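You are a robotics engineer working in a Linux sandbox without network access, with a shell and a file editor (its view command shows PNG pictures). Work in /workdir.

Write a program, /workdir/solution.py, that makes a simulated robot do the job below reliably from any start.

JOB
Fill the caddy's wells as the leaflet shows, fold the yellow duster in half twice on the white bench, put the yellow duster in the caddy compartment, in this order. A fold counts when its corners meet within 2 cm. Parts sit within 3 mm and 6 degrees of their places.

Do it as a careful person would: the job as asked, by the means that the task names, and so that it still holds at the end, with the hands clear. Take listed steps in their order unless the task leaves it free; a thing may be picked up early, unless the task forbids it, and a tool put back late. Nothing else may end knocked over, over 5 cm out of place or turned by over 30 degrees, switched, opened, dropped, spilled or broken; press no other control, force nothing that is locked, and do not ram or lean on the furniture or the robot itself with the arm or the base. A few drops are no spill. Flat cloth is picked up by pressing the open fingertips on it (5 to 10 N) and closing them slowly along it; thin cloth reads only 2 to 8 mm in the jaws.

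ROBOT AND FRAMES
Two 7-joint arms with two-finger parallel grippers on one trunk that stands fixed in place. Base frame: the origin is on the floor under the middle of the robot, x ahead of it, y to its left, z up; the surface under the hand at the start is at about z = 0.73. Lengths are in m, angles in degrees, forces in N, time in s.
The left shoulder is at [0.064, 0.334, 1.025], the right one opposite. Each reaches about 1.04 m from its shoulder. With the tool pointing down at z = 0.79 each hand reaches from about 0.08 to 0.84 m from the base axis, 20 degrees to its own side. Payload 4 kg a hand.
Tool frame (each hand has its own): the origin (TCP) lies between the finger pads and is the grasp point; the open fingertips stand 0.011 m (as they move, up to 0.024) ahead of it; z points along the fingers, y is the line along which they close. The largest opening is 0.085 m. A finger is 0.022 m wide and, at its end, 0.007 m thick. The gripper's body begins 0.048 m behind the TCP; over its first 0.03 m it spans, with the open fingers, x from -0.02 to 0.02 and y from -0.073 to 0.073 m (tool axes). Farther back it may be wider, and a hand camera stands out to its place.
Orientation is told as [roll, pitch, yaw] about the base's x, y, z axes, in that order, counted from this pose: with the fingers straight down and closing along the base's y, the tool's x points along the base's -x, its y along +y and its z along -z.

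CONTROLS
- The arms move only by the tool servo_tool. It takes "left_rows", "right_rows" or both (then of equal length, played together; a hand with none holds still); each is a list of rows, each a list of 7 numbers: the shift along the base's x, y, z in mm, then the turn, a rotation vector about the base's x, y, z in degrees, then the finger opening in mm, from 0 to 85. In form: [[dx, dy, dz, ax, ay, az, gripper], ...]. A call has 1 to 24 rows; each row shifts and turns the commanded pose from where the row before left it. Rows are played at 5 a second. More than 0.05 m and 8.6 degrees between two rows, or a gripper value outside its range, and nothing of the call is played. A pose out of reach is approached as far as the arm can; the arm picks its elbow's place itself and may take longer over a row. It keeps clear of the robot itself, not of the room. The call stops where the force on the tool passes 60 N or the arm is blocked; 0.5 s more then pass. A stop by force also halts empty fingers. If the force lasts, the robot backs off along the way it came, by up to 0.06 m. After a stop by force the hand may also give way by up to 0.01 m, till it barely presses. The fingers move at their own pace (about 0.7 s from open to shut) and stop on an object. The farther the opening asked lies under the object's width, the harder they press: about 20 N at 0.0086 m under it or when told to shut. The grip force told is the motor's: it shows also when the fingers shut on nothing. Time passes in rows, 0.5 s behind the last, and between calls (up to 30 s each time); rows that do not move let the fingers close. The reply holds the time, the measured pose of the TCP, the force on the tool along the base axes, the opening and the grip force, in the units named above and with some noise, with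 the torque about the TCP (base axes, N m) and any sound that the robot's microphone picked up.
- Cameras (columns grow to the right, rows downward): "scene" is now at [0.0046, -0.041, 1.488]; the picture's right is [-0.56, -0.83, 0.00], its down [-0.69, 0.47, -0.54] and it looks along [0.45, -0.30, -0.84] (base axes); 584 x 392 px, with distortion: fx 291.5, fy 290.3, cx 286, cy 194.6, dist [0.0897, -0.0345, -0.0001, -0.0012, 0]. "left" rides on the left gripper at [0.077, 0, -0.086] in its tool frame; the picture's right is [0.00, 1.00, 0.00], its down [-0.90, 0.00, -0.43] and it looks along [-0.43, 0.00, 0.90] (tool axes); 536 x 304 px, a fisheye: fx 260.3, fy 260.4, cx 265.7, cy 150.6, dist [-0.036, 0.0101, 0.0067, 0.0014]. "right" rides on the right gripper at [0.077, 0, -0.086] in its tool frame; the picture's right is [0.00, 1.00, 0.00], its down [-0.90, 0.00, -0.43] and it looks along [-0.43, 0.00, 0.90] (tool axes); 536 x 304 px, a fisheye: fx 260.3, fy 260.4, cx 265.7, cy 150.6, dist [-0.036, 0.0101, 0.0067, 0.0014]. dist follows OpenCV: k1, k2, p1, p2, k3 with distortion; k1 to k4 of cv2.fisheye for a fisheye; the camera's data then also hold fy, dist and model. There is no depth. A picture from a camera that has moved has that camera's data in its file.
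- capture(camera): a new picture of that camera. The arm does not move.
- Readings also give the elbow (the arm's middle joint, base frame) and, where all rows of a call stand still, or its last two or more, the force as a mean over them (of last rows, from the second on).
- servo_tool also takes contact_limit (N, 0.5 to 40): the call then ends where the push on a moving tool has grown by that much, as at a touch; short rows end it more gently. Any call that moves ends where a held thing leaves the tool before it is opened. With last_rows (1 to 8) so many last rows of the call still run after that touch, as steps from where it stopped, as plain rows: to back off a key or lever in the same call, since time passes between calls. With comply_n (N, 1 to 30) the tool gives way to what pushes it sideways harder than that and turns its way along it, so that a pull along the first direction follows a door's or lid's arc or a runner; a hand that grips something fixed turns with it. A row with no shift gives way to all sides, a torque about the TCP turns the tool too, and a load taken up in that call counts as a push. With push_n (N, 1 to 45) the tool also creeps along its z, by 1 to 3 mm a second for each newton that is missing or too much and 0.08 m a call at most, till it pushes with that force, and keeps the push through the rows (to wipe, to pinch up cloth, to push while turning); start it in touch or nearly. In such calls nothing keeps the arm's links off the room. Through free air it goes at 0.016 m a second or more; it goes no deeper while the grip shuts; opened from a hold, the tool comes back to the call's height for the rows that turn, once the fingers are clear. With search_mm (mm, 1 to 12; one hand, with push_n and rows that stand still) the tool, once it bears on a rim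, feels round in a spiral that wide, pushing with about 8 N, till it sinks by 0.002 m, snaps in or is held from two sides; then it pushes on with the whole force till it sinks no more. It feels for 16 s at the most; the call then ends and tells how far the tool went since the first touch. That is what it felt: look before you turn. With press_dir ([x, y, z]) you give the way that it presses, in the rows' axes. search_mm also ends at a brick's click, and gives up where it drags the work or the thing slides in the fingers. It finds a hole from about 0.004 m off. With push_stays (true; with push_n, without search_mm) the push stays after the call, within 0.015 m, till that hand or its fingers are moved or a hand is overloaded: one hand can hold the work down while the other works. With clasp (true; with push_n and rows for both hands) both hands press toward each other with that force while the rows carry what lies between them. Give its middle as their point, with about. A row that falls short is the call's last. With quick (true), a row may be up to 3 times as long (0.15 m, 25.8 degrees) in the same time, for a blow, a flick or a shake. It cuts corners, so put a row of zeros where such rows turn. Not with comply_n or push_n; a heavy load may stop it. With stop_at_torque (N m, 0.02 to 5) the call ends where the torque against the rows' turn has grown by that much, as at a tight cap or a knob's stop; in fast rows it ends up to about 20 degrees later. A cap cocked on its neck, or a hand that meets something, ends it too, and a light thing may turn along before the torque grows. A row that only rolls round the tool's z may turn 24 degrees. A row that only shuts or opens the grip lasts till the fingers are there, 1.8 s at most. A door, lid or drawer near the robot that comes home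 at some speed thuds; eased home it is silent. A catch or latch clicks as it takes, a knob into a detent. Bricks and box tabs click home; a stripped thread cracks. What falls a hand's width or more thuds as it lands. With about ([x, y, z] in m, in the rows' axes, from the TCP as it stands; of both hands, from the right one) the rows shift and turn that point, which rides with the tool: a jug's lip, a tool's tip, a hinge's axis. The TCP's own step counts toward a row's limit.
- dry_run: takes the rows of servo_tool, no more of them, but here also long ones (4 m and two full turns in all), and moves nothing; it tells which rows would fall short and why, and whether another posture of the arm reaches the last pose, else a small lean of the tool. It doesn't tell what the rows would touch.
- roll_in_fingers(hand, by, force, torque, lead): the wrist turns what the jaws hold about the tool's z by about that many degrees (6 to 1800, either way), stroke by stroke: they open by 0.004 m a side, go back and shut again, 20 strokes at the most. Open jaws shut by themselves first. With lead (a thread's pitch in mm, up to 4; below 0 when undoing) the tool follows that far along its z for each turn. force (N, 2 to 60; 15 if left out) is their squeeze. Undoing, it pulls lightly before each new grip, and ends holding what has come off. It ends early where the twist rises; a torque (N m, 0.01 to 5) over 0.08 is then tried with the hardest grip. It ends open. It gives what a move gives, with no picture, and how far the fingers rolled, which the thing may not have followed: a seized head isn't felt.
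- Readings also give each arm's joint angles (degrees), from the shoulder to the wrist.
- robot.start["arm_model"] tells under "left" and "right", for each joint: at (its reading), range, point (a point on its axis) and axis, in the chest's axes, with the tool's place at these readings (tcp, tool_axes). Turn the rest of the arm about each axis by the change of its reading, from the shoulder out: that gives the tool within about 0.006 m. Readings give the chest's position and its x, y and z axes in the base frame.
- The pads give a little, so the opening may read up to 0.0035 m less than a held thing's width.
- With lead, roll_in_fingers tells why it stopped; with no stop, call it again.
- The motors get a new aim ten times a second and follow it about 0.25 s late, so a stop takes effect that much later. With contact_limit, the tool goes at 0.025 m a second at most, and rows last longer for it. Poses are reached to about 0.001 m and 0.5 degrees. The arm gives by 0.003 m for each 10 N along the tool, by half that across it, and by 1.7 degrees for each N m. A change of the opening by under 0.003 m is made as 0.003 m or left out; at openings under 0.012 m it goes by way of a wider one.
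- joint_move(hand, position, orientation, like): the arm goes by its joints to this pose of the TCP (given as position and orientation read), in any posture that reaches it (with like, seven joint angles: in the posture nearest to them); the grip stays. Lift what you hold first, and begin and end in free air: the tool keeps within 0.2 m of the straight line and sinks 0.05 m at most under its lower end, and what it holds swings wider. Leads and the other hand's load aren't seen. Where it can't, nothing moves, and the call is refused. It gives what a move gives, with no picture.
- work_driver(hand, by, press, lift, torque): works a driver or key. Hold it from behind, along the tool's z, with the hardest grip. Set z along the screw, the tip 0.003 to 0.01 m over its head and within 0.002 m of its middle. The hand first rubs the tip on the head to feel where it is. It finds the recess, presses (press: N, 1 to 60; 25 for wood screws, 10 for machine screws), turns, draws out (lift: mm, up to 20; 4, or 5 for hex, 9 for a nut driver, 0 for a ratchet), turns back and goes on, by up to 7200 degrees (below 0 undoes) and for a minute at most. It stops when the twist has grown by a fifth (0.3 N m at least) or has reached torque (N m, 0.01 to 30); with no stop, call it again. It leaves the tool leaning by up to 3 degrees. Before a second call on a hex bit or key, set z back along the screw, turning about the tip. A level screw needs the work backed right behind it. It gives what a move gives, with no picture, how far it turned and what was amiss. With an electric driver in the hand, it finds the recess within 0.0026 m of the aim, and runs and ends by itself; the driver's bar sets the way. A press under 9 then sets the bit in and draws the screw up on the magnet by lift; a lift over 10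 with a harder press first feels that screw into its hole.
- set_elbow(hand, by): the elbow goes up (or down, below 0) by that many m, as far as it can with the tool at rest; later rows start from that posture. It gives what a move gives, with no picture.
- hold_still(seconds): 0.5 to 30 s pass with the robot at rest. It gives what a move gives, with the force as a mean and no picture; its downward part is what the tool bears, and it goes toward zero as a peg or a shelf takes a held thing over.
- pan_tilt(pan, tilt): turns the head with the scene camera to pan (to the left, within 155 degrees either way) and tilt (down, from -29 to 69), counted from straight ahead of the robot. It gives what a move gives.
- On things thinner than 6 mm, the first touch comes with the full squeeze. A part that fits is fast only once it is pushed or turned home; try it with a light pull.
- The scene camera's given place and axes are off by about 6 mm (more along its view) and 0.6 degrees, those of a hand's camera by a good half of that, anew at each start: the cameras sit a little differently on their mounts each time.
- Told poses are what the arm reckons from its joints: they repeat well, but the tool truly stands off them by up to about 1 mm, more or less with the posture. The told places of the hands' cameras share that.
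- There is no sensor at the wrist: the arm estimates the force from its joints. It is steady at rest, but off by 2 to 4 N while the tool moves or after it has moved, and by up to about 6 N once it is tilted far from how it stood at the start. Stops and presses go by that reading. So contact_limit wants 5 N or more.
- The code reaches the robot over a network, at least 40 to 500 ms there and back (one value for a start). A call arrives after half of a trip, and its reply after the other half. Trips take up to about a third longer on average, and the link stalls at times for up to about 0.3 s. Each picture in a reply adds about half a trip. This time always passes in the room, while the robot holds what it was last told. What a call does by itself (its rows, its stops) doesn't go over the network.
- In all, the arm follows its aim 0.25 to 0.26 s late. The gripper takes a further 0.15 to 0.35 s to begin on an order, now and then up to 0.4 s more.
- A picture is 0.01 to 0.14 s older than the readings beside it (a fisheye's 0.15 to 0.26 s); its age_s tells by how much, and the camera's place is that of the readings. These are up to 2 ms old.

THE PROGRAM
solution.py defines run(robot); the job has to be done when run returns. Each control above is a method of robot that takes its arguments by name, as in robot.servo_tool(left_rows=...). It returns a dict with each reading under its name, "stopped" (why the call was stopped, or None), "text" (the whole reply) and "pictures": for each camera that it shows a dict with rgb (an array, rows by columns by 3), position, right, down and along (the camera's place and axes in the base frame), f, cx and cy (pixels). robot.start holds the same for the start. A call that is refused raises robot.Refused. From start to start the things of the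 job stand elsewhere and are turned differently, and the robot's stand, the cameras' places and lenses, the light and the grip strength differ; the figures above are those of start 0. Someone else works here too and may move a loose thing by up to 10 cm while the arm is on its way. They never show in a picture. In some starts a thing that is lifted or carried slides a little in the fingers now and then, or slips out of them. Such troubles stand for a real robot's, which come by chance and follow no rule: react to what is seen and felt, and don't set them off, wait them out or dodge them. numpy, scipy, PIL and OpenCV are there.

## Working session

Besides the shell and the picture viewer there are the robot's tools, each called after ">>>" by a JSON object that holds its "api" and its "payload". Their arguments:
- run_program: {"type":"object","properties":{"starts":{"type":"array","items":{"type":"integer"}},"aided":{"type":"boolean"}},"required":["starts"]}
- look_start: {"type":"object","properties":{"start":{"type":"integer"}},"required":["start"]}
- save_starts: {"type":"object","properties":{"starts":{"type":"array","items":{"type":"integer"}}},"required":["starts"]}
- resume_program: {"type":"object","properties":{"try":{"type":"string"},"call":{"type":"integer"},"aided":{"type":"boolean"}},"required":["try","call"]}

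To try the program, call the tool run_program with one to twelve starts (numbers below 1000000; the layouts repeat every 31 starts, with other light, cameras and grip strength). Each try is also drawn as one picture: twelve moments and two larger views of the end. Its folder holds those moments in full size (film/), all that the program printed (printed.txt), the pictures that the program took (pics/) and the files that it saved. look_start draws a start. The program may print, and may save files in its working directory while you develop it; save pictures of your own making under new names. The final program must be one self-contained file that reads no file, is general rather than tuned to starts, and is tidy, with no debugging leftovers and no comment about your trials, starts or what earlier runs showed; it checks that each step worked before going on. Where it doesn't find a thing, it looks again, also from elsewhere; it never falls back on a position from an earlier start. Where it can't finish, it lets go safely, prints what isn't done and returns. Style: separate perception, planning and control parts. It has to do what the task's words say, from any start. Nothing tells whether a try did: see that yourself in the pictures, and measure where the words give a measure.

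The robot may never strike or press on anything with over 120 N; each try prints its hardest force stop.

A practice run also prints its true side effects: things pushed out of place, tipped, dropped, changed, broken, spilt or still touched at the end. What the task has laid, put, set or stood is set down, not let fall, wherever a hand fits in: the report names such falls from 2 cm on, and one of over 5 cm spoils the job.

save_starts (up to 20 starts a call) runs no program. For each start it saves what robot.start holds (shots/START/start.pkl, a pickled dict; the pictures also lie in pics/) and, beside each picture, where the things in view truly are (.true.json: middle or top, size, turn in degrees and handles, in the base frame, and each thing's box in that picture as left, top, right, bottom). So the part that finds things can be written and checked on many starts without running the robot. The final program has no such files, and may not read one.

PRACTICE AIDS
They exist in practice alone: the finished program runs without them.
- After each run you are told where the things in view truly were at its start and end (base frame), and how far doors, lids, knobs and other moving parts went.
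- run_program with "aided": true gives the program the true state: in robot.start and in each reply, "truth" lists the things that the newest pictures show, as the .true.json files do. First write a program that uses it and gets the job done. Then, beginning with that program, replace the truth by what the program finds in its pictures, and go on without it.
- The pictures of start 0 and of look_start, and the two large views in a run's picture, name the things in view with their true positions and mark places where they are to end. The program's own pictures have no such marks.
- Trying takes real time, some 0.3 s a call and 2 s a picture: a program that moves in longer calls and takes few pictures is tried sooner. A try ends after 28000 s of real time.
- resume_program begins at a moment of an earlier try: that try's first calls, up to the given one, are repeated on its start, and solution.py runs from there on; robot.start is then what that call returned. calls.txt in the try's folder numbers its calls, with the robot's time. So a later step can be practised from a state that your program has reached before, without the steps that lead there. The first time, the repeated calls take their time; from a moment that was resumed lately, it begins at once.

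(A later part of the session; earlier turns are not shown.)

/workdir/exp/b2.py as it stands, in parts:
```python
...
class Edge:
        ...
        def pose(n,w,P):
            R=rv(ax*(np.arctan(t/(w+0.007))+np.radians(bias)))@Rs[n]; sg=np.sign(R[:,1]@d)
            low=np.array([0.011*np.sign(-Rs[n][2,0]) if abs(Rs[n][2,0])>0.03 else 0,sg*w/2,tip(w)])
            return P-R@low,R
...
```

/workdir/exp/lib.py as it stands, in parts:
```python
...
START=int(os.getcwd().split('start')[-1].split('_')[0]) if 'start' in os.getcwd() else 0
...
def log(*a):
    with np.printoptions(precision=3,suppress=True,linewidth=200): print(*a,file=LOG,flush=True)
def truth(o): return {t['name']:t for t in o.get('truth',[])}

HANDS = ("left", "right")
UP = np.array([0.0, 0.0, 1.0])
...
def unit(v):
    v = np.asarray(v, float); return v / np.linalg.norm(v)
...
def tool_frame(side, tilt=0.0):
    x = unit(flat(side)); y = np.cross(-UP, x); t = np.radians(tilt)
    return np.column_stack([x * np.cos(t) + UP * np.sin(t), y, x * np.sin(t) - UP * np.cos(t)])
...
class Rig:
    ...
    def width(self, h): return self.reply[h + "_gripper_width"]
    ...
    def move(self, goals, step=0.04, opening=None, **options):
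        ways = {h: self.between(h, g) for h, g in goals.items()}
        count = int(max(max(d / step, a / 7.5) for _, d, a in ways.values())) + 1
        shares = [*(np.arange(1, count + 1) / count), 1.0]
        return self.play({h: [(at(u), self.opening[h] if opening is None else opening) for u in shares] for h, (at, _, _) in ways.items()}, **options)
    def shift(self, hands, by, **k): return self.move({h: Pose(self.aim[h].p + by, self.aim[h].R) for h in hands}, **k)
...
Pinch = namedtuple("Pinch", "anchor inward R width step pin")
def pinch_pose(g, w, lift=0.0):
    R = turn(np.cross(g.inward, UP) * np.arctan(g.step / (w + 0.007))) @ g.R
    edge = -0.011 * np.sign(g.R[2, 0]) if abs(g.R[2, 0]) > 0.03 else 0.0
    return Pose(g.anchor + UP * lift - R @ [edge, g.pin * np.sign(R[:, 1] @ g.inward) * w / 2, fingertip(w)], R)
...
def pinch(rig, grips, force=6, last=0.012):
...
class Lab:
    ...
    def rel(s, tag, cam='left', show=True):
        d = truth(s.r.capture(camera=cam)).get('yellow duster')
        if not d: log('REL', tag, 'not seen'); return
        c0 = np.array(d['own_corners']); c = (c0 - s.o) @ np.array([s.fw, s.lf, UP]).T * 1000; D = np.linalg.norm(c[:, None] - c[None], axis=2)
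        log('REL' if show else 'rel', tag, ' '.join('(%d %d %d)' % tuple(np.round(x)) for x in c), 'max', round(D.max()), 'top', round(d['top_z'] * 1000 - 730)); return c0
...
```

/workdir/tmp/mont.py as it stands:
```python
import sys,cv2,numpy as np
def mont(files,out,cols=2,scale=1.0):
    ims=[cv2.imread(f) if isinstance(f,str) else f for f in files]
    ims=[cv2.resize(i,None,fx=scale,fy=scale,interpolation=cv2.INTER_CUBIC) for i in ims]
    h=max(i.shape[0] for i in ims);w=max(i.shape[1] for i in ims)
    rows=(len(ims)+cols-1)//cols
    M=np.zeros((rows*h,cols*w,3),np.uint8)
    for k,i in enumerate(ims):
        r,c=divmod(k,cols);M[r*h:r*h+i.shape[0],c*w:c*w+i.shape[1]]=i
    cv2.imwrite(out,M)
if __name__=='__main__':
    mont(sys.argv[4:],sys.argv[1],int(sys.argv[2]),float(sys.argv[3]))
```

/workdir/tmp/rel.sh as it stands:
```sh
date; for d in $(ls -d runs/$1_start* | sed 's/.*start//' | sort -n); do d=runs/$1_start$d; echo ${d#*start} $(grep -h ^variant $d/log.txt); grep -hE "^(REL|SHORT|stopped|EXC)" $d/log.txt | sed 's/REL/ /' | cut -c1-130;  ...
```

>>> {"api": "run_program", "payload": {"starts": [8,39,70,101,132,163], "aided": true}}

```text
start 8: the program ran to its end; ended at 93 s after 51 calls; force stops 0; side effects: none; picture: runs/015_start8/film.png
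truly, at the start (base frame, m): wooden caddy middle [0.442, 0.046, 0.752], turned -43.0 degrees; green wax pot middle [0.493, 0.245, 0.761], turned 19.0 degrees; orange polish bottle middle [0.665, 0.098, 0.777], turned -71.0 degrees; blue polish bottle middle [0.572, 0.162, 0.777], turned 158.0 degrees; white swab tube middle [0.482, 0.335, 0.764], turned 97.0 degrees; red buffing brush middle [0.431, 0.304, 0.766], turned -33.0 degrees; yellow duster middle [0.684, -0.133, 0.73], its own corners [[0.501, -0.131, 0.731], [0.674, -0.31, 0.731], [0.857, -0.137, 0.731], [0.684, 0.041, 0.731]], 100% lying open; white bench top [0.653, 0.049, 0.73], turned -45.0 degrees; caddy compartment top [0.424, 0.027, 0.745], turned -43.0 degrees; polishing project board middle [0.471, 0.077, 0.734], turned -43.0 degrees; polishing kit leaflet middle [0.766, 0.204, 0.863], turned -45.0 degrees
truly, at the end (base frame, m): wooden caddy middle [0.442, 0.046, 0.752], turned -43.0 degrees; green wax pot middle [0.493, 0.245, 0.761], turned 19.0 degrees; orange polish bottle middle [0.665, 0.098, 0.777], turned -71.0 degrees; blue polish bottle middle [0.572, 0.162, 0.777], turned 158.0 degrees; white swab tube middle [0.482, 0.335, 0.764], turned 97.0 degrees; red buffing brush middle [0.431, 0.304, 0.766], turned -33.0 degrees; yellow duster middle [0.551, -0.178, 0.734], its own corners [[0.578, -0.25, 0.733], [0.576, -0.261, 0.731], [0.574, -0.263, 0.731], [0.571, -0.248, 0.733]], 29% lying open; white bench top [0.653, 0.049, 0.73], turned -45.0 degrees; caddy compartment top [0.424, 0.027, 0.745], turned -43.0 degrees; polishing project board middle [0.471, 0.077, 0.734], turned -43.0 degrees

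start 39: the program ran to its end; ended at 88 s after 51 calls; force stops 0; side effects: none; picture: runs/015_start39/film.png
truly, at the start (base frame, m): wooden caddy middle [0.442, 0.046, 0.752], turned -43.0 degrees; green wax pot middle [0.493, 0.245, 0.761], turned 19.0 degrees; orange polish bottle middle [0.665, 0.098, 0.777], turned -71.0 degrees; blue polish bottle middle [0.572, 0.162, 0.777], turned 158.0 degrees; white swab tube middle [0.482, 0.335, 0.764], turned 97.0 degrees; red buffing brush middle [0.431, 0.304, 0.766], turned -33.0 degrees; yellow duster middle [0.684, -0.133, 0.73], its own corners [[0.501, -0.131, 0.731], [0.674, -0.31, 0.731], [0.857, -0.137, 0.731], [0.684, 0.041, 0.731]], 100% lying open; white bench top [0.653, 0.049, 0.73], turned -45.0 degrees; caddy compartment top [0.424, 0.027, 0.745], turned -43.0 degrees; polishing kit leaflet middle [0.766, 0.204, 0.863], turned -45.0 degrees; polishing project board middle [0.471, 0.077, 0.734], turned -43.0 degrees; door lever middle [0.503, 0.66, 1.021], turned to -0.0 degrees (shut 0.0, open 40.0)
truly, at the end (base frame, m): wooden caddy middle [0.442, 0.046, 0.752], turned -43.0 degrees; green wax pot middle [0.493, 0.245, 0.761], turned 19.0 degrees; orange polish bottle middle [0.665, 0.098, 0.777], turned -71.0 degrees; blue polish bottle middle [0.572, 0.162, 0.777], turned 158.0 degrees; white swab tube middle [0.482, 0.335, 0.764], turned 97.0 degrees; red buffing brush middle [0.431, 0.304, 0.766], turned -33.0 degrees; yellow duster middle [0.543, -0.192, 0.734], its own corners [[0.562, -0.25, 0.734], [0.566, -0.27, 0.731], [0.565, -0.288, 0.73], [0.58, -0.265, 0.732]], 32% lying open; white bench top [0.653, 0.049, 0.73], turned -45.0 degrees; caddy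 compartment top [0.424, 0.027, 0.745], turned -43.0 degrees; polishing project board middle [0.471, 0.077, 0.734], turned -43.0 degrees
truly, parts that move: door lever turns from 0 (shut) to 40 (open) degrees: -0 at the start, -0 to -0 on the way, -0 at the end

start 70: the program ran to its end; ended at 103 s after 50 calls; force stops 0; side effects: none; picture: runs/015_start70/film.png
truly, at the start (base frame, m): wooden caddy middle [0.442, 0.046, 0.752], turned -43.0 degrees; green wax pot middle [0.493, 0.245, 0.761], turned 19.0 degrees; orange polish bottle middle [0.665, 0.098, 0.777], turned -71.0 degrees; blue polish bottle middle [0.572, 0.162, 0.777], turned 158.0 degrees; white swab tube middle [0.482, 0.335, 0.764], turned 97.0 degrees; red buffing brush middle [0.431, 0.304, 0.766], turned -33.0 degrees; yellow duster middle [0.684, -0.133, 0.73], its own corners [[0.501, -0.131, 0.731], [0.674, -0.31, 0.731], [0.857, -0.137, 0.731], [0.684, 0.041, 0.731]], 100% lying open; white bench top [0.653, 0.049, 0.73], turned -45.0 degrees; caddy compartment top [0.424, 0.027, 0.745], turned -43.0 degrees; polishing kit leaflet middle [0.766, 0.204, 0.863], turned -45.0 degrees; polishing project board middle [0.471, 0.077, 0.734], turned -43.0 degrees; door lever middle [0.503, 0.66, 1.021], turned to -0.0 degrees (shut 0.0, open 40.0)
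truly, at the end (base frame, m): wooden caddy middle [0.442, 0.046, 0.752], turned -43.0 degrees; green wax pot middle [0.493, 0.245, 0.761], turned 19.0 degrees; orange polish bottle middle [0.665, 0.098, 0.777], turned -71.0 degrees; blue polish bottle middle [0.572, 0.162, 0.777], turned 158.0 degrees; white swab tube middle [0.482, 0.335, 0.764], turned 97.0 degrees; red buffing brush middle [0.431, 0.304, 0.766], turned -33.0 degrees; yellow duster middle [0.539, -0.188, 0.735], its own corners [[0.538, -0.259, 0.736], [0.567, -0.26, 0.731], [0.563, -0.276, 0.731], [0.567, -0.266, 0.734]], 31% lying open; white bench top [0.653, 0.049, 0.73], turned -45.0 degrees; caddy compartment top [0.424, 0.027, 0.745], turned -43.0 degrees; polishing project board middle [0.471, 0.077, 0.734], turned -43.0 degrees
truly, parts that move: door lever turns from 0 (shut) to 40 (open) degrees: -0 at the start, -0 to -0 on the way, -0 at the end

start 101: the program ran to its end; ended at 108 s after 52 calls; force stops 0; side effects: none; picture: runs/015_start101/film.png
truly, at the start (base frame, m): wooden caddy middle [0.442, 0.046, 0.752], turned -43.0 degrees; green wax pot middle [0.493, 0.245, 0.761], turned 19.0 degrees; orange polish bottle middle [0.665, 0.098, 0.777], turned -71.0 degrees; blue polish bottle middle [0.572, 0.162, 0.777], turned 158.0 degrees; white swab tube middle [0.482, 0.335, 0.764], turned 97.0 degrees; red buffing brush middle [0.431, 0.304, 0.766], turned -33.0 degrees; yellow duster middle [0.684, -0.133, 0.73], its own corners [[0.501, -0.131, 0.731], [0.674, -0.31, 0.731], [0.857, -0.137, 0.731], [0.684, 0.041, 0.731]], 100% lying open; white bench top [0.653, 0.049, 0.73], turned -45.0 degrees; caddy compartment top [0.424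, 0.027, 0.745], turned -43.0 degrees; polishing project board middle [0.471, 0.077, 0.734], turned -43.0 degrees; polishing kit leaflet middle [0.766, 0.204, 0.863], turned -45.0 degrees; door lever middle [0.503, 0.66, 1.021], turned to -0.0 degrees (shut 0.0, open 40.0)
truly, at the end (base frame, m): wooden caddy middle [0.442, 0.046, 0.752], turned -43.0 degrees; green wax pot middle [0.493, 0.245, 0.761], turned 19.0 degrees; orange polish bottle middle [0.665, 0.098, 0.777], turned -71.0 degrees; blue polish bottle middle [0.572, 0.162, 0.777], turned 158.0 degrees; white swab tube middle [0.482, 0.335, 0.764], turned 97.0 degrees; red buffing brush middle [0.431, 0.304, 0.766], turned -33.0 degrees; yellow duster middle [0.513, -0.214, 0.732], its own corners [[0.556, -0.258, 0.733], [0.557, -0.273, 0.731], [0.559, -0.272, 0.731], [0.561, -0.226, 0.746]], 25% lying open; white bench top [0.653, 0.049, 0.73], turned -45.0 degrees; caddy compartment top [0.424, 0.027, 0.745], turned -43.0 degrees; polishing project board middle [0.471, 0.077, 0.734], turned -43.0 degrees
truly, parts that move: door lever turns from 0 (shut) to 40 (open) degrees: -0 at the start, -0 to -0 on the way, -0 at the end

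start 132: the program ran to its end; ended at 97 s after 51 calls; force stops 0; side effects: none; picture: runs/015_start132/film.png
truly, at the start (base frame, m): wooden caddy middle [0.442, 0.046, 0.752], turned -43.0 degrees; green wax pot middle [0.493, 0.245, 0.761], turned 19.0 degrees; orange polish bottle middle [0.665, 0.098, 0.777], turned -71.0 degrees; blue polish bottle middle [0.572, 0.162, 0.777], turned 158.0 degrees; white swab tube middle [0.482, 0.335, 0.764], turned 97.0 degrees; red buffing brush middle [0.431, 0.304, 0.766], turned -33.0 degrees; yellow duster middle [0.684, -0.133, 0.73], its own corners [[0.501, -0.131, 0.731], [0.674, -0.31, 0.731], [0.857, -0.137, 0.731], [0.684, 0.041, 0.731]], 100% lying open; white bench top [0.653, 0.049, 0.73], turned -45.0 degrees; caddy compartment top [0.424, 0.027, 0.745], turned -43.0 degrees; polishing project board middle [0.471, 0.077, 0.734], turned -43.0 degrees; polishing kit leaflet middle [0.766, 0.204, 0.863], turned -45.0 degrees; door lever middle [0.502, 0.66, 1.021], turned to -0.0 degrees (shut 0.0, open 40.0)
truly, at the end (base frame, m): wooden caddy middle [0.442, 0.046, 0.752], turned -43.0 degrees; green wax pot middle [0.493, 0.245, 0.761], turned 19.0 degrees; orange polish bottle middle [0.665, 0.098, 0.777], turned -71.0 degrees; blue polish bottle middle [0.572, 0.162, 0.777], turned 158.0 degrees; white swab tube middle [0.482, 0.335, 0.764], turned 97.0 degrees; red buffing brush middle [0.431, 0.304, 0.766], turned -33.0 degrees; yellow duster middle [0.537, -0.206, 0.734], its own corners [[0.554, -0.271, 0.752], [0.537, -0.29, 0.718], [0.537, -0.292, 0.719], [0.539, -0.281, 0.74]], 27% lying open; white bench top [0.653, 0.049, 0.73], turned -45.0 degrees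; caddy compartment top [0.424, 0.027, 0.745], turned -43.0 degrees; polishing project board middle [0.471, 0.077, 0.734], turned -43.0 degrees
truly, parts that move: door lever turns from 0 (shut) to 40 (open) degrees: -0 at the start, -0 to -0 on the way, -0 at the end

start 163: the program ran to its end; ended at 114 s after 53 calls; force stops 0; side effects: none; picture: runs/015_start163/film.png
truly, at the start (base frame, m): wooden caddy middle [0.442, 0.046, 0.752], turned -43.0 degrees; green wax pot middle [0.493, 0.245, 0.761], turned 19.0 degrees; orange polish bottle middle [0.665, 0.098, 0.777], turned -71.0 degrees; blue polish bottle middle [0.572, 0.162, 0.777], turned 158.0 degrees; white swab tube middle [0.482, 0.335, 0.764], turned 97.0 degrees; red buffing brush middle [0.431, 0.304, 0.766], turned -33.0 degrees; yellow duster middle [0.684, -0.133, 0.73], its own corners [[0.501, -0.131, 0.731], [0.674, -0.31, 0.731], [0.857, -0.137, 0.731], [0.684, 0.041, 0.731]], 100% lying open; white bench top [0.653, 0.049, 0.73], turned -45.0 degrees; caddy compartment top [0.424, 0.027, 0.745], turned -43.0 degrees; polishing kit leaflet middle [0.766, 0.204, 0.863], turned -45.0 degrees; polishing project board middle [0.471, 0.077, 0.734], turned -43.0 degrees; door lever middle [0.503, 0.66, 1.021], turned to -0.0 degrees (shut 0.0, open 40.0)
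truly, at the end (base frame, m): wooden caddy middle [0.442, 0.046, 0.752], turned -43.0 degrees; green wax pot middle [0.493, 0.245, 0.761], turned 19.0 degrees; orange polish bottle middle [0.665, 0.098, 0.777], turned -71.0 degrees; blue polish bottle middle [0.572, 0.162, 0.777], turned 158.0 degrees; white swab tube middle [0.482, 0.335, 0.764], turned 97.0 degrees; red buffing brush middle [0.431, 0.304, 0.766], turned -33.0 degrees; yellow duster middle [0.56, -0.18, 0.735], its own corners [[0.609, -0.24, 0.731], [0.561, -0.273, 0.731], [0.56, -0.275, 0.732], [0.599, -0.238, 0.732]], 32% lying open; white bench top [0.653, 0.049, 0.73], turned -45.0 degrees; caddy compartment top [0.424, 0.027, 0.745], turned -43.0 degrees; polishing project board middle [0.471, 0.077, 0.734], turned -43.0 degrees
truly, parts that move: door lever turns from 0 (shut) to 40 (open) degrees: -0 at the start, -0 to -0 on the way, -0 at the end
```

```bash
cd /workdir; bash tmp/rel.sh 015
```

```text
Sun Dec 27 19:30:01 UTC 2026
8 variant end 0.045 0.018 45
  flanks 106 106 109 111
  fold1 (-12 -159 1) (-262 -157 1) (-264 -157 1) (-18 -154 2) max 252 top 15
  pinched2 (-15 -141 1) (-264 -157 1) (-267 -156 1) (-21 -132 2) max 252 top 18
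  lift2 (-45 -102 8) (-264 -158 1) (-267 -158 1) (-52 -99 20) max 228 top 65
  down2 (-155 -120 19) (-265 -159 1) (-267 -158 1) (-170 -112 22) max 120 top 30
  fold2 (-264 -158 3) (-274 -165 1) (-276 -165 1) (-268 -152 3) max 15 top 20
firml 2.8/3  firmr 2.4/6  firml 3.2/27  upl 3.2/27  
39 variant end 0.045 0.035 45
  flanks 84 115 107 106
  fold1 (-6 -144 1) (-255 -156 1) (-274 -159 1) (-26 -179 1) max 268 top 14
  pinched2 (-18 -127 1) (-260 -156 1) (-276 -161 1) (-28 -163 1) max 260 top 23
  lift2 (-46 -114 51) (-263 -157 1) (-279 -163 1) (-47 -134 36) max 243 top 68
  down2 (-187 -121 46) (-263 -157 1) (-279 -164 1) (-255 -152 9) max 110 top 46
  fold2 (-276 -147 4) (-287 -164 1) (-301 -176 0) (-274 -170 2) max 38 top 31
firml 1.3/36  firmr 2.0/37  firml 10.6/34  upl 9.9/33  
70 variant end 0.035 0.018 45
  flanks 83 119 107 107
  fold1 (-4 -148 1) (-252 -156 1) (-269 -158 1) (-23 -175 1) max 266 top 15
  pinched2 (-4 -124 1) (-250 -155 1) (-264 -158 1) (-19 -159 18) max 262 top 19
  lift2 (-57 -115 84) (-251 -156 1) (-267 -161 1) (-54 -150 70) max 230 top 84
  down2 (-218 -103 52) (-252 -156 1) (-268 -161 1) (-257 -147 3) max 92 top 52
  fold2 (-299 -136 6) (-279 -158 1) (-293 -166 1) (-284 -162 4) max 31 top 25
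firml 2.1/11  firmr 2.1/6  firml 3.6/24  upl 3.2/40  
101 variant side 0.045 0.018 45
  flanks 106 105 108 110
  fold1 (-11 -157 1) (-262 -158 1) (-267 -159 1) (-18 -156 2) max 255 top 15
stopped stopped in row 2 (left hand): the held thing left the tool; the commanded pose is now the measured one
  pinched2 (-22 -185 1) (-266 -154 1) (-265 -156 1) (-18 -151 1) max 248 top 19
  lift2 (-22 -135 5) (-269 -161 1) (-269 -163 1) (-49 -104 17) max 249 top 88
  down2 (-255 -148 44) (-269 -168 1) (-268 -169 1) (-218 -126 34) max 74 top 55
  fold2 (-286 -148 3) (-296 -160 1) (-293 -161 1) (-260 -129 16) max 49 top 26
firml 2.1/23  firmr 2.1/11  firml 2.3/34  upl 2.3/34  
132 variant end 0.04 0.062 45
  flanks 109 106 107 110
  fold1 (-14 -160 1) (-264 -158 1) (-267 -158 2) (-21 -156 2) max 253 top 15
  pinched2 (-42 -154 1) (-262 -158 1) (-264 -159 2) (-34 -146 7) max 230 top 19
  lift2 (-88 -153 50) (-272 -157 1) (-273 -158 2) (-80 -148 59) max 202 top 76
  down2 (-218 -156 16) (-272 -157 1) (-274 -158 2) (-217 -148 29) max 63 top 40
  fold2 (-296 -156 22) (-322 -158 -12) (-323 -159 -11) (-314 -153 10) max 43 top 22
firml 3.2/3  firmr 2.5/3  firml 4.0/30  upl 3.6/31  
163 variant diag 0.055 0 45
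  flanks 108 106 108 110
  fold1 (-9 -161 1) (-260 -156 1) (-262 -156 2) (-17 -156 2) max 253 top 15
stopped stopped in row 2 (left hand): the held thing left the tool; the commanded pose is now the measured one
  pinched2 (-28 -180 1) (-274 -151 1) (-276 -152 2) (-30 -164 2) max 251 top 25
  lift2 (-28 -143 1) (-274 -151 1) (-276 -152 2) (-42 -131 2) max 248 top 68
  down2 (-127 -120 24) (-274 -154 1) (-276 -155 2) (-146 -115 32) max 155 top 32
  fold2 (-235 -173 1) (-293 -163 1) (-295 -163 2) (-241 -165 2) max 60 top 26
firml 2.3/5  firmr 2.3/8  firml 2.1/8  upl 2.1/8  
```

```bash
cd /workdir; for s in 8 39 70; do sed -n 2,11p runs/015_start$s/log.txt | cut -c1-175; done; python3 tmp/mont.py tmp/m.png 3 1 $(for s in 8 39 70; do ls runs/015_start$s/pics/*.png | sed -n '4p'; done) $(ls runs/015_start8/pics/*.png | sed -n '5,13p')
```

```text
pressed left t 15.8 p [ 0.607 -0.059  0.756] err [ 1.35  -0.532  1.8  ] w 0.0448 gf 0.6 f [-1.8, 1.3, 5.6] tq [0.05, -0.12, -0.05] q [ 24  59 -20  73  24  37  -4]
pressed right t 15.8 p [ 0.761 -0.218  0.754] err [0.28  0.365 1.8  ] w 0.0448 gf 0.5 f [-1.7, -1.1, 6.5] tq [0.26, -0.21, 0.05] q [ 16  68  10  46  -1  61 -58]
sink {'left': np.float64(-0.0013338370183181053), 'right': np.float64(-0.0024150273729138566)}
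gathered left t 27.6 p [ 0.606 -0.06   0.758] err [ 0.775 -1.67   1.722] w 0.0116 gf 0.1 f [-2.3, 1.2, 6.8] tq [0.13, 0.11, 0.01] q [ 24  59 -21  73  24  37  -4]
gathered right t 27.6 p [ 0.761 -0.217  0.757] err [1.165 1.171 2.378] w 0.0116 gf 0.5 f [2.7, 1.2, 4.1] tq [-0.02, 0.25, -0.12] q [ 16  68  10  45  -1  62 -58]
firm left t 35.2 p [ 0.606 -0.058  0.758] err [ 1.175  0.43  -1.178] w 0.0028 gf 3.4 f [1.0, 1.2, 2.9] tq [0.09, -0.03, -0.19] q [ 24  58 -21  73  24  37  -4]
firm right t 35.2 p [ 0.76  -0.218  0.757] err [-0.135  0.571 -0.722] w 0.0024 gf 6.4 f [0.3, -0.7, 3.6] tq [0.2, 0.13, -0.08] q [ 16  68  10  45   0  62 -58]
rel pinched (-216 -19 1) (-222 -269 1) (-2 -275 1) (-4 -26 1) max 333 top 16
REL flanks 106 106 109 111
REL fold1 (-12 -159 1) (-262 -157 1) (-264 -157 1) (-18 -154 2) max 252 top 15
pressed left t 15.9 p [ 0.606 -0.059  0.755] err [ 0.45  -0.432  1.8  ] w 0.0446 gf 0.7 f [-1.6, -1.2, 6.8] tq [0.24, 0.1, 0.17] q [ 29  57 -10  74   9  34   6]
pressed right t 15.9 p [ 0.761 -0.218  0.754] err [0.78  0.365 1.8  ] w 0.0446 gf 0.9 f [-2.4, -0.3, 6.2] tq [0.08, -0.15, 0.1] q [ 13  68   1  45   9  61 -63]
sink {'left': np.float64(-0.002333837018318106), 'right': np.float64(-0.0026150273729138346)}
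gathered left t 29.1 p [ 0.607 -0.059  0.757] err [ 1.275 -0.57   1.822] w 0.0112 gf 0.1 f [-0.2, -1.9, 5.7] tq [0.21, -0.04, -0.03] q [ 29  57 -10  74   9  34   6]
gathered right t 29.1 p [ 0.762 -0.217  0.756] err [1.265 0.971 1.778] w 0.0119 gf 0.0 f [-1.6, 1.1, 5.9] tq [-0.11, -0.4, -0.1] q [ 13  68   1  46   9  61 -63]
firm left t 33.0 p [ 0.606 -0.06   0.761] err [ 1.175 -1.97   2.822] w 0.0013 gf 36.8 f [2.1, -3.3, 6.1] tq [0.14, 0.11, -0.04] q [ 29  56 -10  74   9  34   6]
firm right t 33.0 p [ 0.76  -0.218  0.756] err [-0.335  0.571 -1.022] w 0.002 gf 37.4 f [-0.9, 1.9, 2.2] tq [-0.17, -0.17, -0.11] q [ 13  68   1  45   9  62 -62]
rel pinched (-193 -13 1) (-220 -262 1) (-7 -281 1) (6 -34 1) max 326 top 15
REL flanks 84 115 107 106
REL fold1 (-6 -144 1) (-255 -156 1) (-274 -159 1) (-26 -179 1) max 268 top 14
pressed left t 16.8 p [ 0.607 -0.06   0.754] err [ 1.15  -1.132  1.8  ] w 0.0448 gf 1.5 f [0.1, 0.7, 6.3] tq [-0.25, 0.28, 0.08] q [32 57 -4 73  0 35 12]
pressed right t 16.8 p [ 0.761 -0.219  0.754] err [ 0.38  -0.135  1.8  ] w 0.0445 gf 0.7 f [-2.6, -0.2, 6.2] tq [-0.06, -0.21, -0.01] q [ 15  68   8  45   1  62 -59]
sink {'left': np.float64(-0.002533837018318195), 'right': np.float64(-0.0022150273729138787)}
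gathered left t 34.3 p [ 0.606 -0.061  0.757] err [ 1.075 -2.47   2.222] w 0.0104 gf 3.4 f [-0.9, -0.5, 4.8] tq [-0.12, 0.02, 0.11] q [32 57 -4 73  0 35 12]
gathered right t 34.3 p [ 0.761 -0.217  0.757] err [1.065 1.271 2.078] w 0.0104 gf 0.2 f [0.1, -0.1, 4.6] tq [0.08, 0.1, -0.04] q [ 15  68   8  45   1  62 -59]
firm left t 42.1 p [ 0.606 -0.06   0.757] err [ 0.575 -1.57  -0.578] w 0.0021 gf 11.3 f [-1.0, -1.0, 2.3] tq [-0.03, -0.03, 0.16] q [32 57 -4 74  0 35 12]
firm right t 42.1 p [ 0.76  -0.218  0.757] err [-0.735  0.371 -0.822] w 0.0021 gf 6.9 f [2.6, -0.1, 2.7] tq [0.23, 0.43, -0.18] q [ 15  68   8  46   1  62 -59]
rel pinched (-192 -13 1) (-220 -261 1) (-6 -282 1) (10 -34 1) max 326 top 17
REL flanks 83 119 107 107
REL fold1 (-4 -148 1) (-252 -156 1) (-269 -158 1) (-23 -175 1) max 266 top 15
```

View /workdir/tmp/m.png

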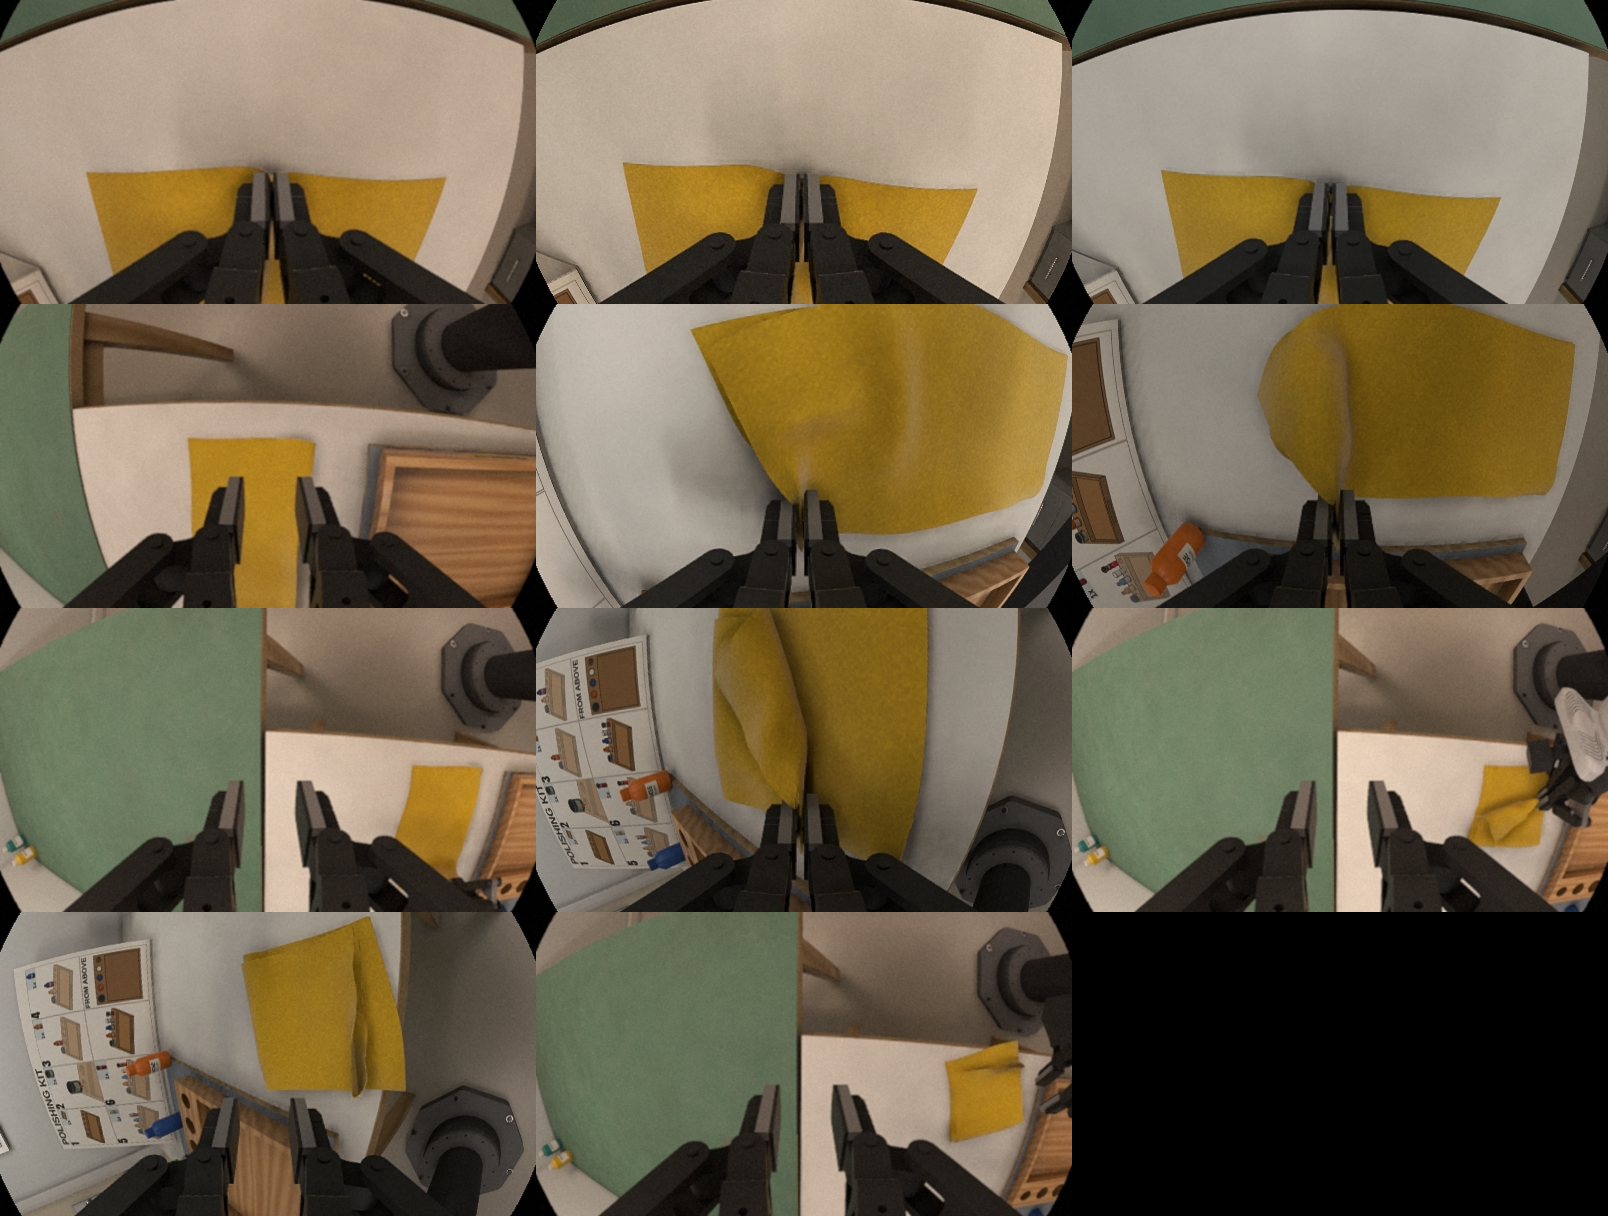

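```bash
cd /workdir; cat > exp/e13.py <<'E'
def run2(robot):
    T=Rig(robot); L=Lab(robot); c=np.array(L.tr['yellow duster']['own_corners']); c[:,2]=0.731
    w=0.044; F=6
    pl, pr = (c[0] + c[3]) / 2, (c[1] + c[2]) / 2; e = unit(pr - pl); d = np.cross(UP, e); Z = np.zeros(3)
    grips = {'left': Pinch(pl + e * 0.014, d, tool_frame(e, 15), w, 0, 0), 'right': Pinch(pr - e * 0.014, d, tool_frame(e, 10), w, 0, 0)}
    T.move({h: pinch_pose(g, w, 0.17) for h, g in grips.items()})
    play=T.play
    def spy(tracks,**k):
        r=play(tracks,**k)
        if T.pose['left'].p[2]<0.765:
            L.rel('w%.1f/%.1f gf %.0f/%.0f t%.1f'%(T.width('left')*1000,T.width('right')*1000,T.reply['left_gripper_force'],T.reply['right_gripper_force'],T.reply['time']),'left'); log('ori',T.reply['left_orientation'],T.reply['left_position'])
        return r
    T.play=spy
    H = pinch(T, grips, F); L.rel('end')
E
cat exp/lib.py exp/e13.py > solution.py
```

```text
(no output)
```

>>> {"api": "run_program", "payload": {"starts": [39,70], "aided": true}}

```text
start 39: the program ran to its end; ended at 34 s after 25 calls; force stops 0; side effects: duster is still touched; picture: runs/016_start39/film.png
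truly, at the start (base frame, m): wooden caddy middle [0.442, 0.046, 0.752], turned -43.0 degrees; green wax pot middle [0.493, 0.245, 0.761], turned 19.0 degrees; orange polish bottle middle [0.665, 0.098, 0.777], turned -71.0 degrees; blue polish bottle middle [0.572, 0.162, 0.777], turned 158.0 degrees; white swab tube middle [0.482, 0.335, 0.764], turned 97.0 degrees; red buffing brush middle [0.431, 0.304, 0.766], turned -33.0 degrees; yellow duster middle [0.684, -0.133, 0.73], its own corners [[0.501, -0.131, 0.731], [0.674, -0.31, 0.731], [0.857, -0.137, 0.731], [0.684, 0.041, 0.731]], 100% lying open; white bench top [0.653, 0.049, 0.73], turned -45.0 degrees; caddy compartment top [0.424, 0.027, 0.745], turned -43.0 degrees; polishing kit leaflet middle [0.766, 0.204, 0.863], turned -45.0 degrees; polishing project board middle [0.471, 0.077, 0.734], turned -43.0 degrees; door lever middle [0.503, 0.66, 1.021], turned to -0.0 degrees (shut 0.0, open 40.0)
truly, at the end (base frame, m): wooden caddy middle [0.442, 0.046, 0.752], turned -43.0 degrees; green wax pot middle [0.493, 0.245, 0.761], turned 19.0 degrees; orange polish bottle middle [0.665, 0.098, 0.777], turned -71.0 degrees; blue polish bottle middle [0.572, 0.162, 0.777], turned 158.0 degrees; white swab tube middle [0.482, 0.335, 0.764], turned 97.0 degrees; red buffing brush middle [0.431, 0.304, 0.766], turned -33.0 degrees; yellow duster middle [0.688, -0.136, 0.732], its own corners [[0.524, -0.105, 0.731], [0.688, -0.293, 0.731], [0.838, -0.18, 0.731], [0.692, 0.022, 0.731]], 83% lying open; white bench top [0.653, 0.049, 0.73], turned -45.0 degrees; caddy compartment top [0.424, 0.027, 0.745], turned -43.0 degrees; polishing project board middle [0.471, 0.077, 0.734], turned -43.0 degrees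; polishing kit leaflet middle [0.766, 0.204, 0.863], turned -45.0 degrees; primer can middle [1.021, -0.007, 0.809], turned -60.0 degrees; silicone tub middle [1.134, -0.149, 0.78], turned -31.0 degrees
truly, parts that move: door lever turns from 0 (shut) to 40 (open) degrees: -0 at the start, -0 to -0 on the way, -0 at the end

start 70: the program ran to its end; ended at 37 s after 25 calls; force stops 0; side effects: duster is still touched; picture: runs/016_start70/film.png
truly, at the start (base frame, m): wooden caddy middle [0.442, 0.046, 0.752], turned -43.0 degrees; green wax pot middle [0.493, 0.245, 0.761], turned 19.0 degrees; orange polish bottle middle [0.665, 0.098, 0.777], turned -71.0 degrees; blue polish bottle middle [0.572, 0.162, 0.777], turned 158.0 degrees; white swab tube middle [0.482, 0.335, 0.764], turned 97.0 degrees; red buffing brush middle [0.431, 0.304, 0.766], turned -33.0 degrees; yellow duster middle [0.684, -0.133, 0.73], its own corners [[0.501, -0.131, 0.731], [0.674, -0.31, 0.731], [0.857, -0.137, 0.731], [0.684, 0.041, 0.731]], 100% lying open; white bench top [0.653, 0.049, 0.73], turned -45.0 degrees; caddy compartment top [0.424, 0.027, 0.745], turned -43.0 degrees; polishing kit leaflet middle [0.766, 0.204, 0.863], turned -45.0 degrees; polishing project board middle [0.471, 0.077, 0.734], turned -43.0 degrees; door lever middle [0.503, 0.66, 1.021], turned to -0.0 degrees (shut 0.0, open 40.0)
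truly, at the end (base frame, m): wooden caddy middle [0.442, 0.046, 0.752], turned -43.0 degrees; green wax pot middle [0.493, 0.245, 0.761], turned 19.0 degrees; orange polish bottle middle [0.665, 0.098, 0.777], turned -71.0 degrees; blue polish bottle middle [0.572, 0.162, 0.777], turned 158.0 degrees; white swab tube middle [0.482, 0.335, 0.764], turned 97.0 degrees; red buffing brush middle [0.431, 0.304, 0.766], turned -33.0 degrees; yellow duster middle [0.687, -0.13, 0.732], its own corners [[0.528, -0.095, 0.731], [0.683, -0.29, 0.731], [0.848, -0.156, 0.731], [0.68, 0.028, 0.731]], 85% lying open; white bench top [0.653, 0.049, 0.73], turned -45.0 degrees; caddy compartment top [0.424, 0.027, 0.745], turned -43.0 degrees; polishing project board middle [0.471, 0.077, 0.734], turned -43.0 degrees; polishing kit leaflet middle [0.766, 0.204, 0.863], turned -45.0 degrees; primer can middle [1.021, -0.007, 0.809], turned -60.0 degrees; silicone tub middle [1.134, -0.149, 0.78], turned -31.0 degrees
truly, parts that move: door lever turns from 0 (shut) to 40 (open) degrees: -0 at the start, -0 to -0 on the way, -0 at the end
```

```bash
cd /workdir; bash tmp/rel.sh 016; grep ori runs/016_start39/log.txt; python3 - <<'E'
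import cv2,glob,numpy as np
R=[]
for s in (39,70):
    F=sorted(glob.glob(f'/workdir/runs/016_start{s}/pics/*_left.png'))[-8:]
    R.append(np.hstack([cv2.resize(cv2.imread(f)[110:290,200:335],None,fx=1.5,fy=1.5) for f in F]))
cv2.imwrite('/workdir/tmp/m.png',np.vstack(R))
E
```

```text
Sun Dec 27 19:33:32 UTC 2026
39
  w44.6/43.9 gf 0/0 t12.2 (-235 -20 1) (-239 -269 1) (13 -276 1) (16 -28 1) max 356 top 1
  w44.6/43.9 gf 0/0 t14.3 (-235 -20 1) (-239 -269 1) (13 -276 1) (16 -28 1) max 356 top 1
  w44.9/44.6 gf 2/1 t16.1 (-235 -20 1) (-238 -269 1) (13 -276 1) (16 -28 1) max 357 top 1
  w38.0/37.6 gf 1/0 t17.5 (-232 -21 1) (-234 -271 1) (10 -279 1) (16 -30 1) max 353 top 2
  w31.4/31.7 gf 0/0 t19.8 (-227 -21 1) (-231 -271 1) (8 -278 1) (11 -30 1) max 348 top 11
  w24.8/24.8 gf 0/1 t22.5 (-220 -19 1) (-228 -269 1) (4 -279 1) (9 -30 1) max 343 top 12
  w18.5/18.8 gf 1/0 t24.7 (-211 -18 1) (-224 -268 1) (1 -279 1) (6 -30 1) max 337 top 15
  w11.6/11.9 gf 1/0 t26.1 (-209 -18 1) (-221 -268 1) (-4 -279 1) (4 -30 1) max 332 top 15
  w2.3/1.7 gf 6/36 t32.2 (-200 -18 1) (-217 -267 1) (-31 -293 1) (8 -47 1) max 323 top 16
  end (-200 -18 1) (-217 -267 1) (-31 -293 1) (8 -47 1) max 323 top 16
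firml 2.3/5  firmr 1.7/36  
70
  w44.5/44.5 gf 0/0 t12.7 (-235 -20 1) (-239 -269 1) (13 -276 1) (16 -28 1) max 356 top 1
  w44.5/44.5 gf 0/0 t15.4 (-235 -20 1) (-239 -269 1) (13 -276 1) (16 -28 1) max 356 top 1
  w44.8/44.5 gf 1/0 t17.7 (-235 -20 1) (-238 -269 1) (13 -276 1) (16 -28 1) max 357 top 1
  w35.2/33.6 gf 2/1 t19.6 (-233 -23 1) (-232 -273 1) (8 -278 1) (12 -29 1) max 350 top 8
  w28.9/29.6 gf 1/1 t21.5 (-227 -22 1) (-230 -272 1) (7 -277 1) (8 -28 1) max 346 top 13
  w23.2/22.0 gf 1/1 t23.8 (-223 -22 1) (-225 -272 1) (3 -277 1) (6 -28 1) max 341 top 13
  w15.6/16.0 gf 1/0 t25.6 (-217 -21 1) (-222 -270 1) (0 -277 1) (1 -28 1) max 336 top 13
  w11.2/10.4 gf 2/1 t28.1 (-214 -21 1) (-218 -271 1) (-3 -280 1) (4 -30 1) max 335 top 13
  w2.1/2.5 gf 9/6 t34.6 (-190 -13 1) (-218 -261 1) (-7 -283 1) (4 -34 1) max 326 top 15
  end (-190 -13 1) (-218 -261 1) (-7 -283 1) (4 -34 1) max 326 top 15
firml 2.1/9  firmr 2.5/6  
ori [0.1, 14.8, 134.2] [0.6051, -0.058, 0.7585]
ori [0.1, 14.8, 134.2] [0.6052, -0.0591, 0.758]
ori [0.3, 15.0, 134.2] [0.6062, -0.0594, 0.7546]
ori [0.4, 14.9, 134.2] [0.6054, -0.0601, 0.7555]
ori [0.4, 15.2, 134.2] [0.6065, -0.0597, 0.756]
ori [0.1, 15.1, 133.8] [0.6062, -0.0588, 0.7568]
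ori [0.2, 15.3, 134.0] [0.6065, -0.0593, 0.7571]
ori [0.2, 15.3, 134.0] [0.6067, -0.0595, 0.7572]
ori [0.2, 15.5, 134.1] [0.606, -0.0598, 0.7587]
```

View /workdir/tmp/m.png

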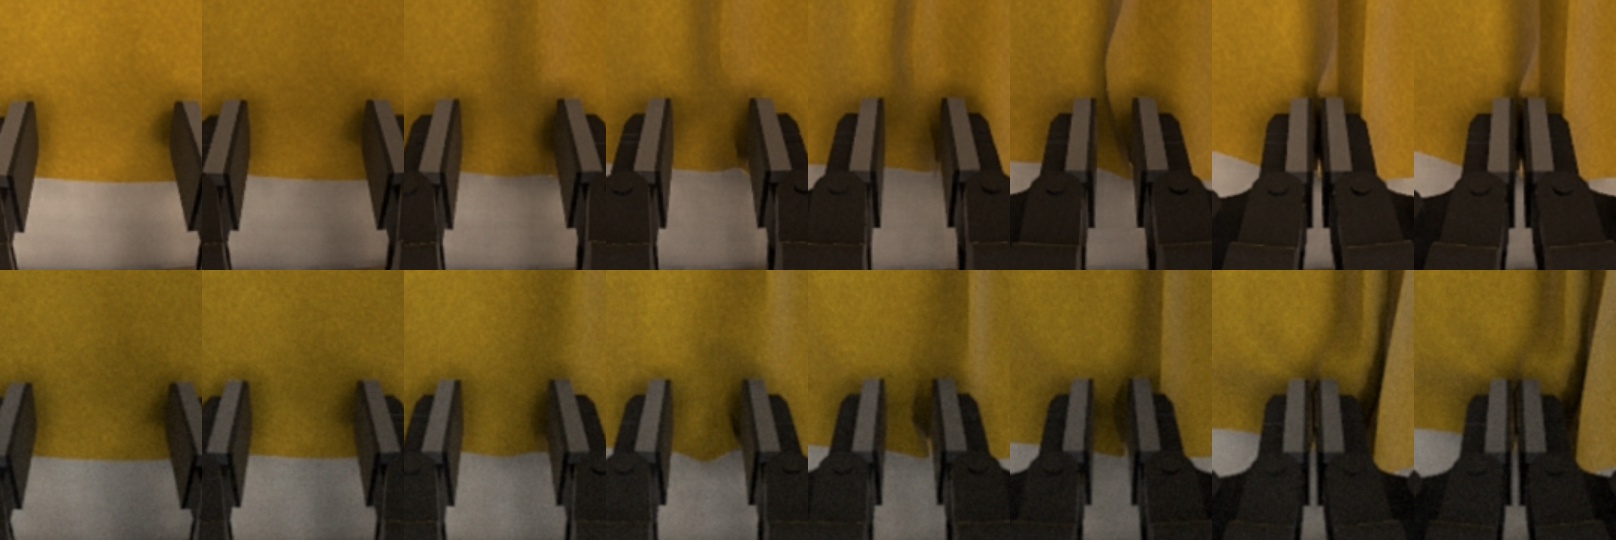

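```bash
cd /workdir; cat > exp/e14.py <<'E'
def run2(robot):
    T=Rig(robot); L=Lab(robot); c=np.array(L.tr['yellow duster']['own_corners']); rng=np.random.default_rng(START)
    W=[0.034,0.066,0.037,0.062,0.052,0.070]; i=START//31
    for n in range(6):
        w=W[(i+n)%6]; F=6; c[:,2]=0.731
        pl, pr = (c[0] + c[3]) / 2, (c[1] + c[2]) / 2; e = unit(pr - pl); d = np.cross(UP, e); off=rng.uniform(-0.002,0.002,2)
        grips = {'left': Pinch(pl + e * 0.016+d*off[0], d, tool_frame(e, 8), w, 0, 0), 'right': Pinch(pr - e * 0.016+d*off[1], d, tool_frame(e, 10), w, 0, 0)}
        if n==0: T.move({h: pinch_pose(g, w, 0.17) for h, g in grips.items()})
        H = pinch(T, grips, F); c1=L.rel('pinched','left',False)
        fl=['%.0f' % (abs((c1[k] - grips[h].anchor) @ d) * 1000) for h, k in (('left', 0), ('left', 3), ('right', 1), ('right', 2))]
        ww=[(round(T.width(h)*1000,1),round(T.reply[h+'_gripper_force'])) for h in HANDS]
        T.move({h: pinch_pose(g, 0.0, -0.002) for h, g in grips.items()})
        T.play({h:[(pinch_pose(g,x,-0.002),x) for x in np.linspace(0.008,w+0.012,12)] for h,g in grips.items()})
        T.shift(HANDS,UP*0.04)
        d2=truth(robot.capture(camera='left'))['yellow duster']; c=np.array(d2['own_corners'])
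        log('REL w%.0f'%(w*1000),np.round(off*1000,1),*fl,ww,'| len %.0f %.0f top %.0f'%(np.linalg.norm(c[0]-c[3])*1000,np.linalg.norm(c[1]-c[2])*1000,d2['top_z']*1000-730))
E
cat exp/lib.py exp/e14.py > solution.py; cat > tmp/r2.sh <<'E'
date; for d in $(ls -d runs/$1_start* | sed 's/.*start//' | sort -n); do d=runs/$1_start$d; echo ${d#*start} $(grep -h ^variant $d/log.txt); grep -hE "^(REL|SHORT|stopped|EXC)" $d/log.txt | sed 's/REL/ /' | cut -c1-150; done
E
```

```text
(no output)
```

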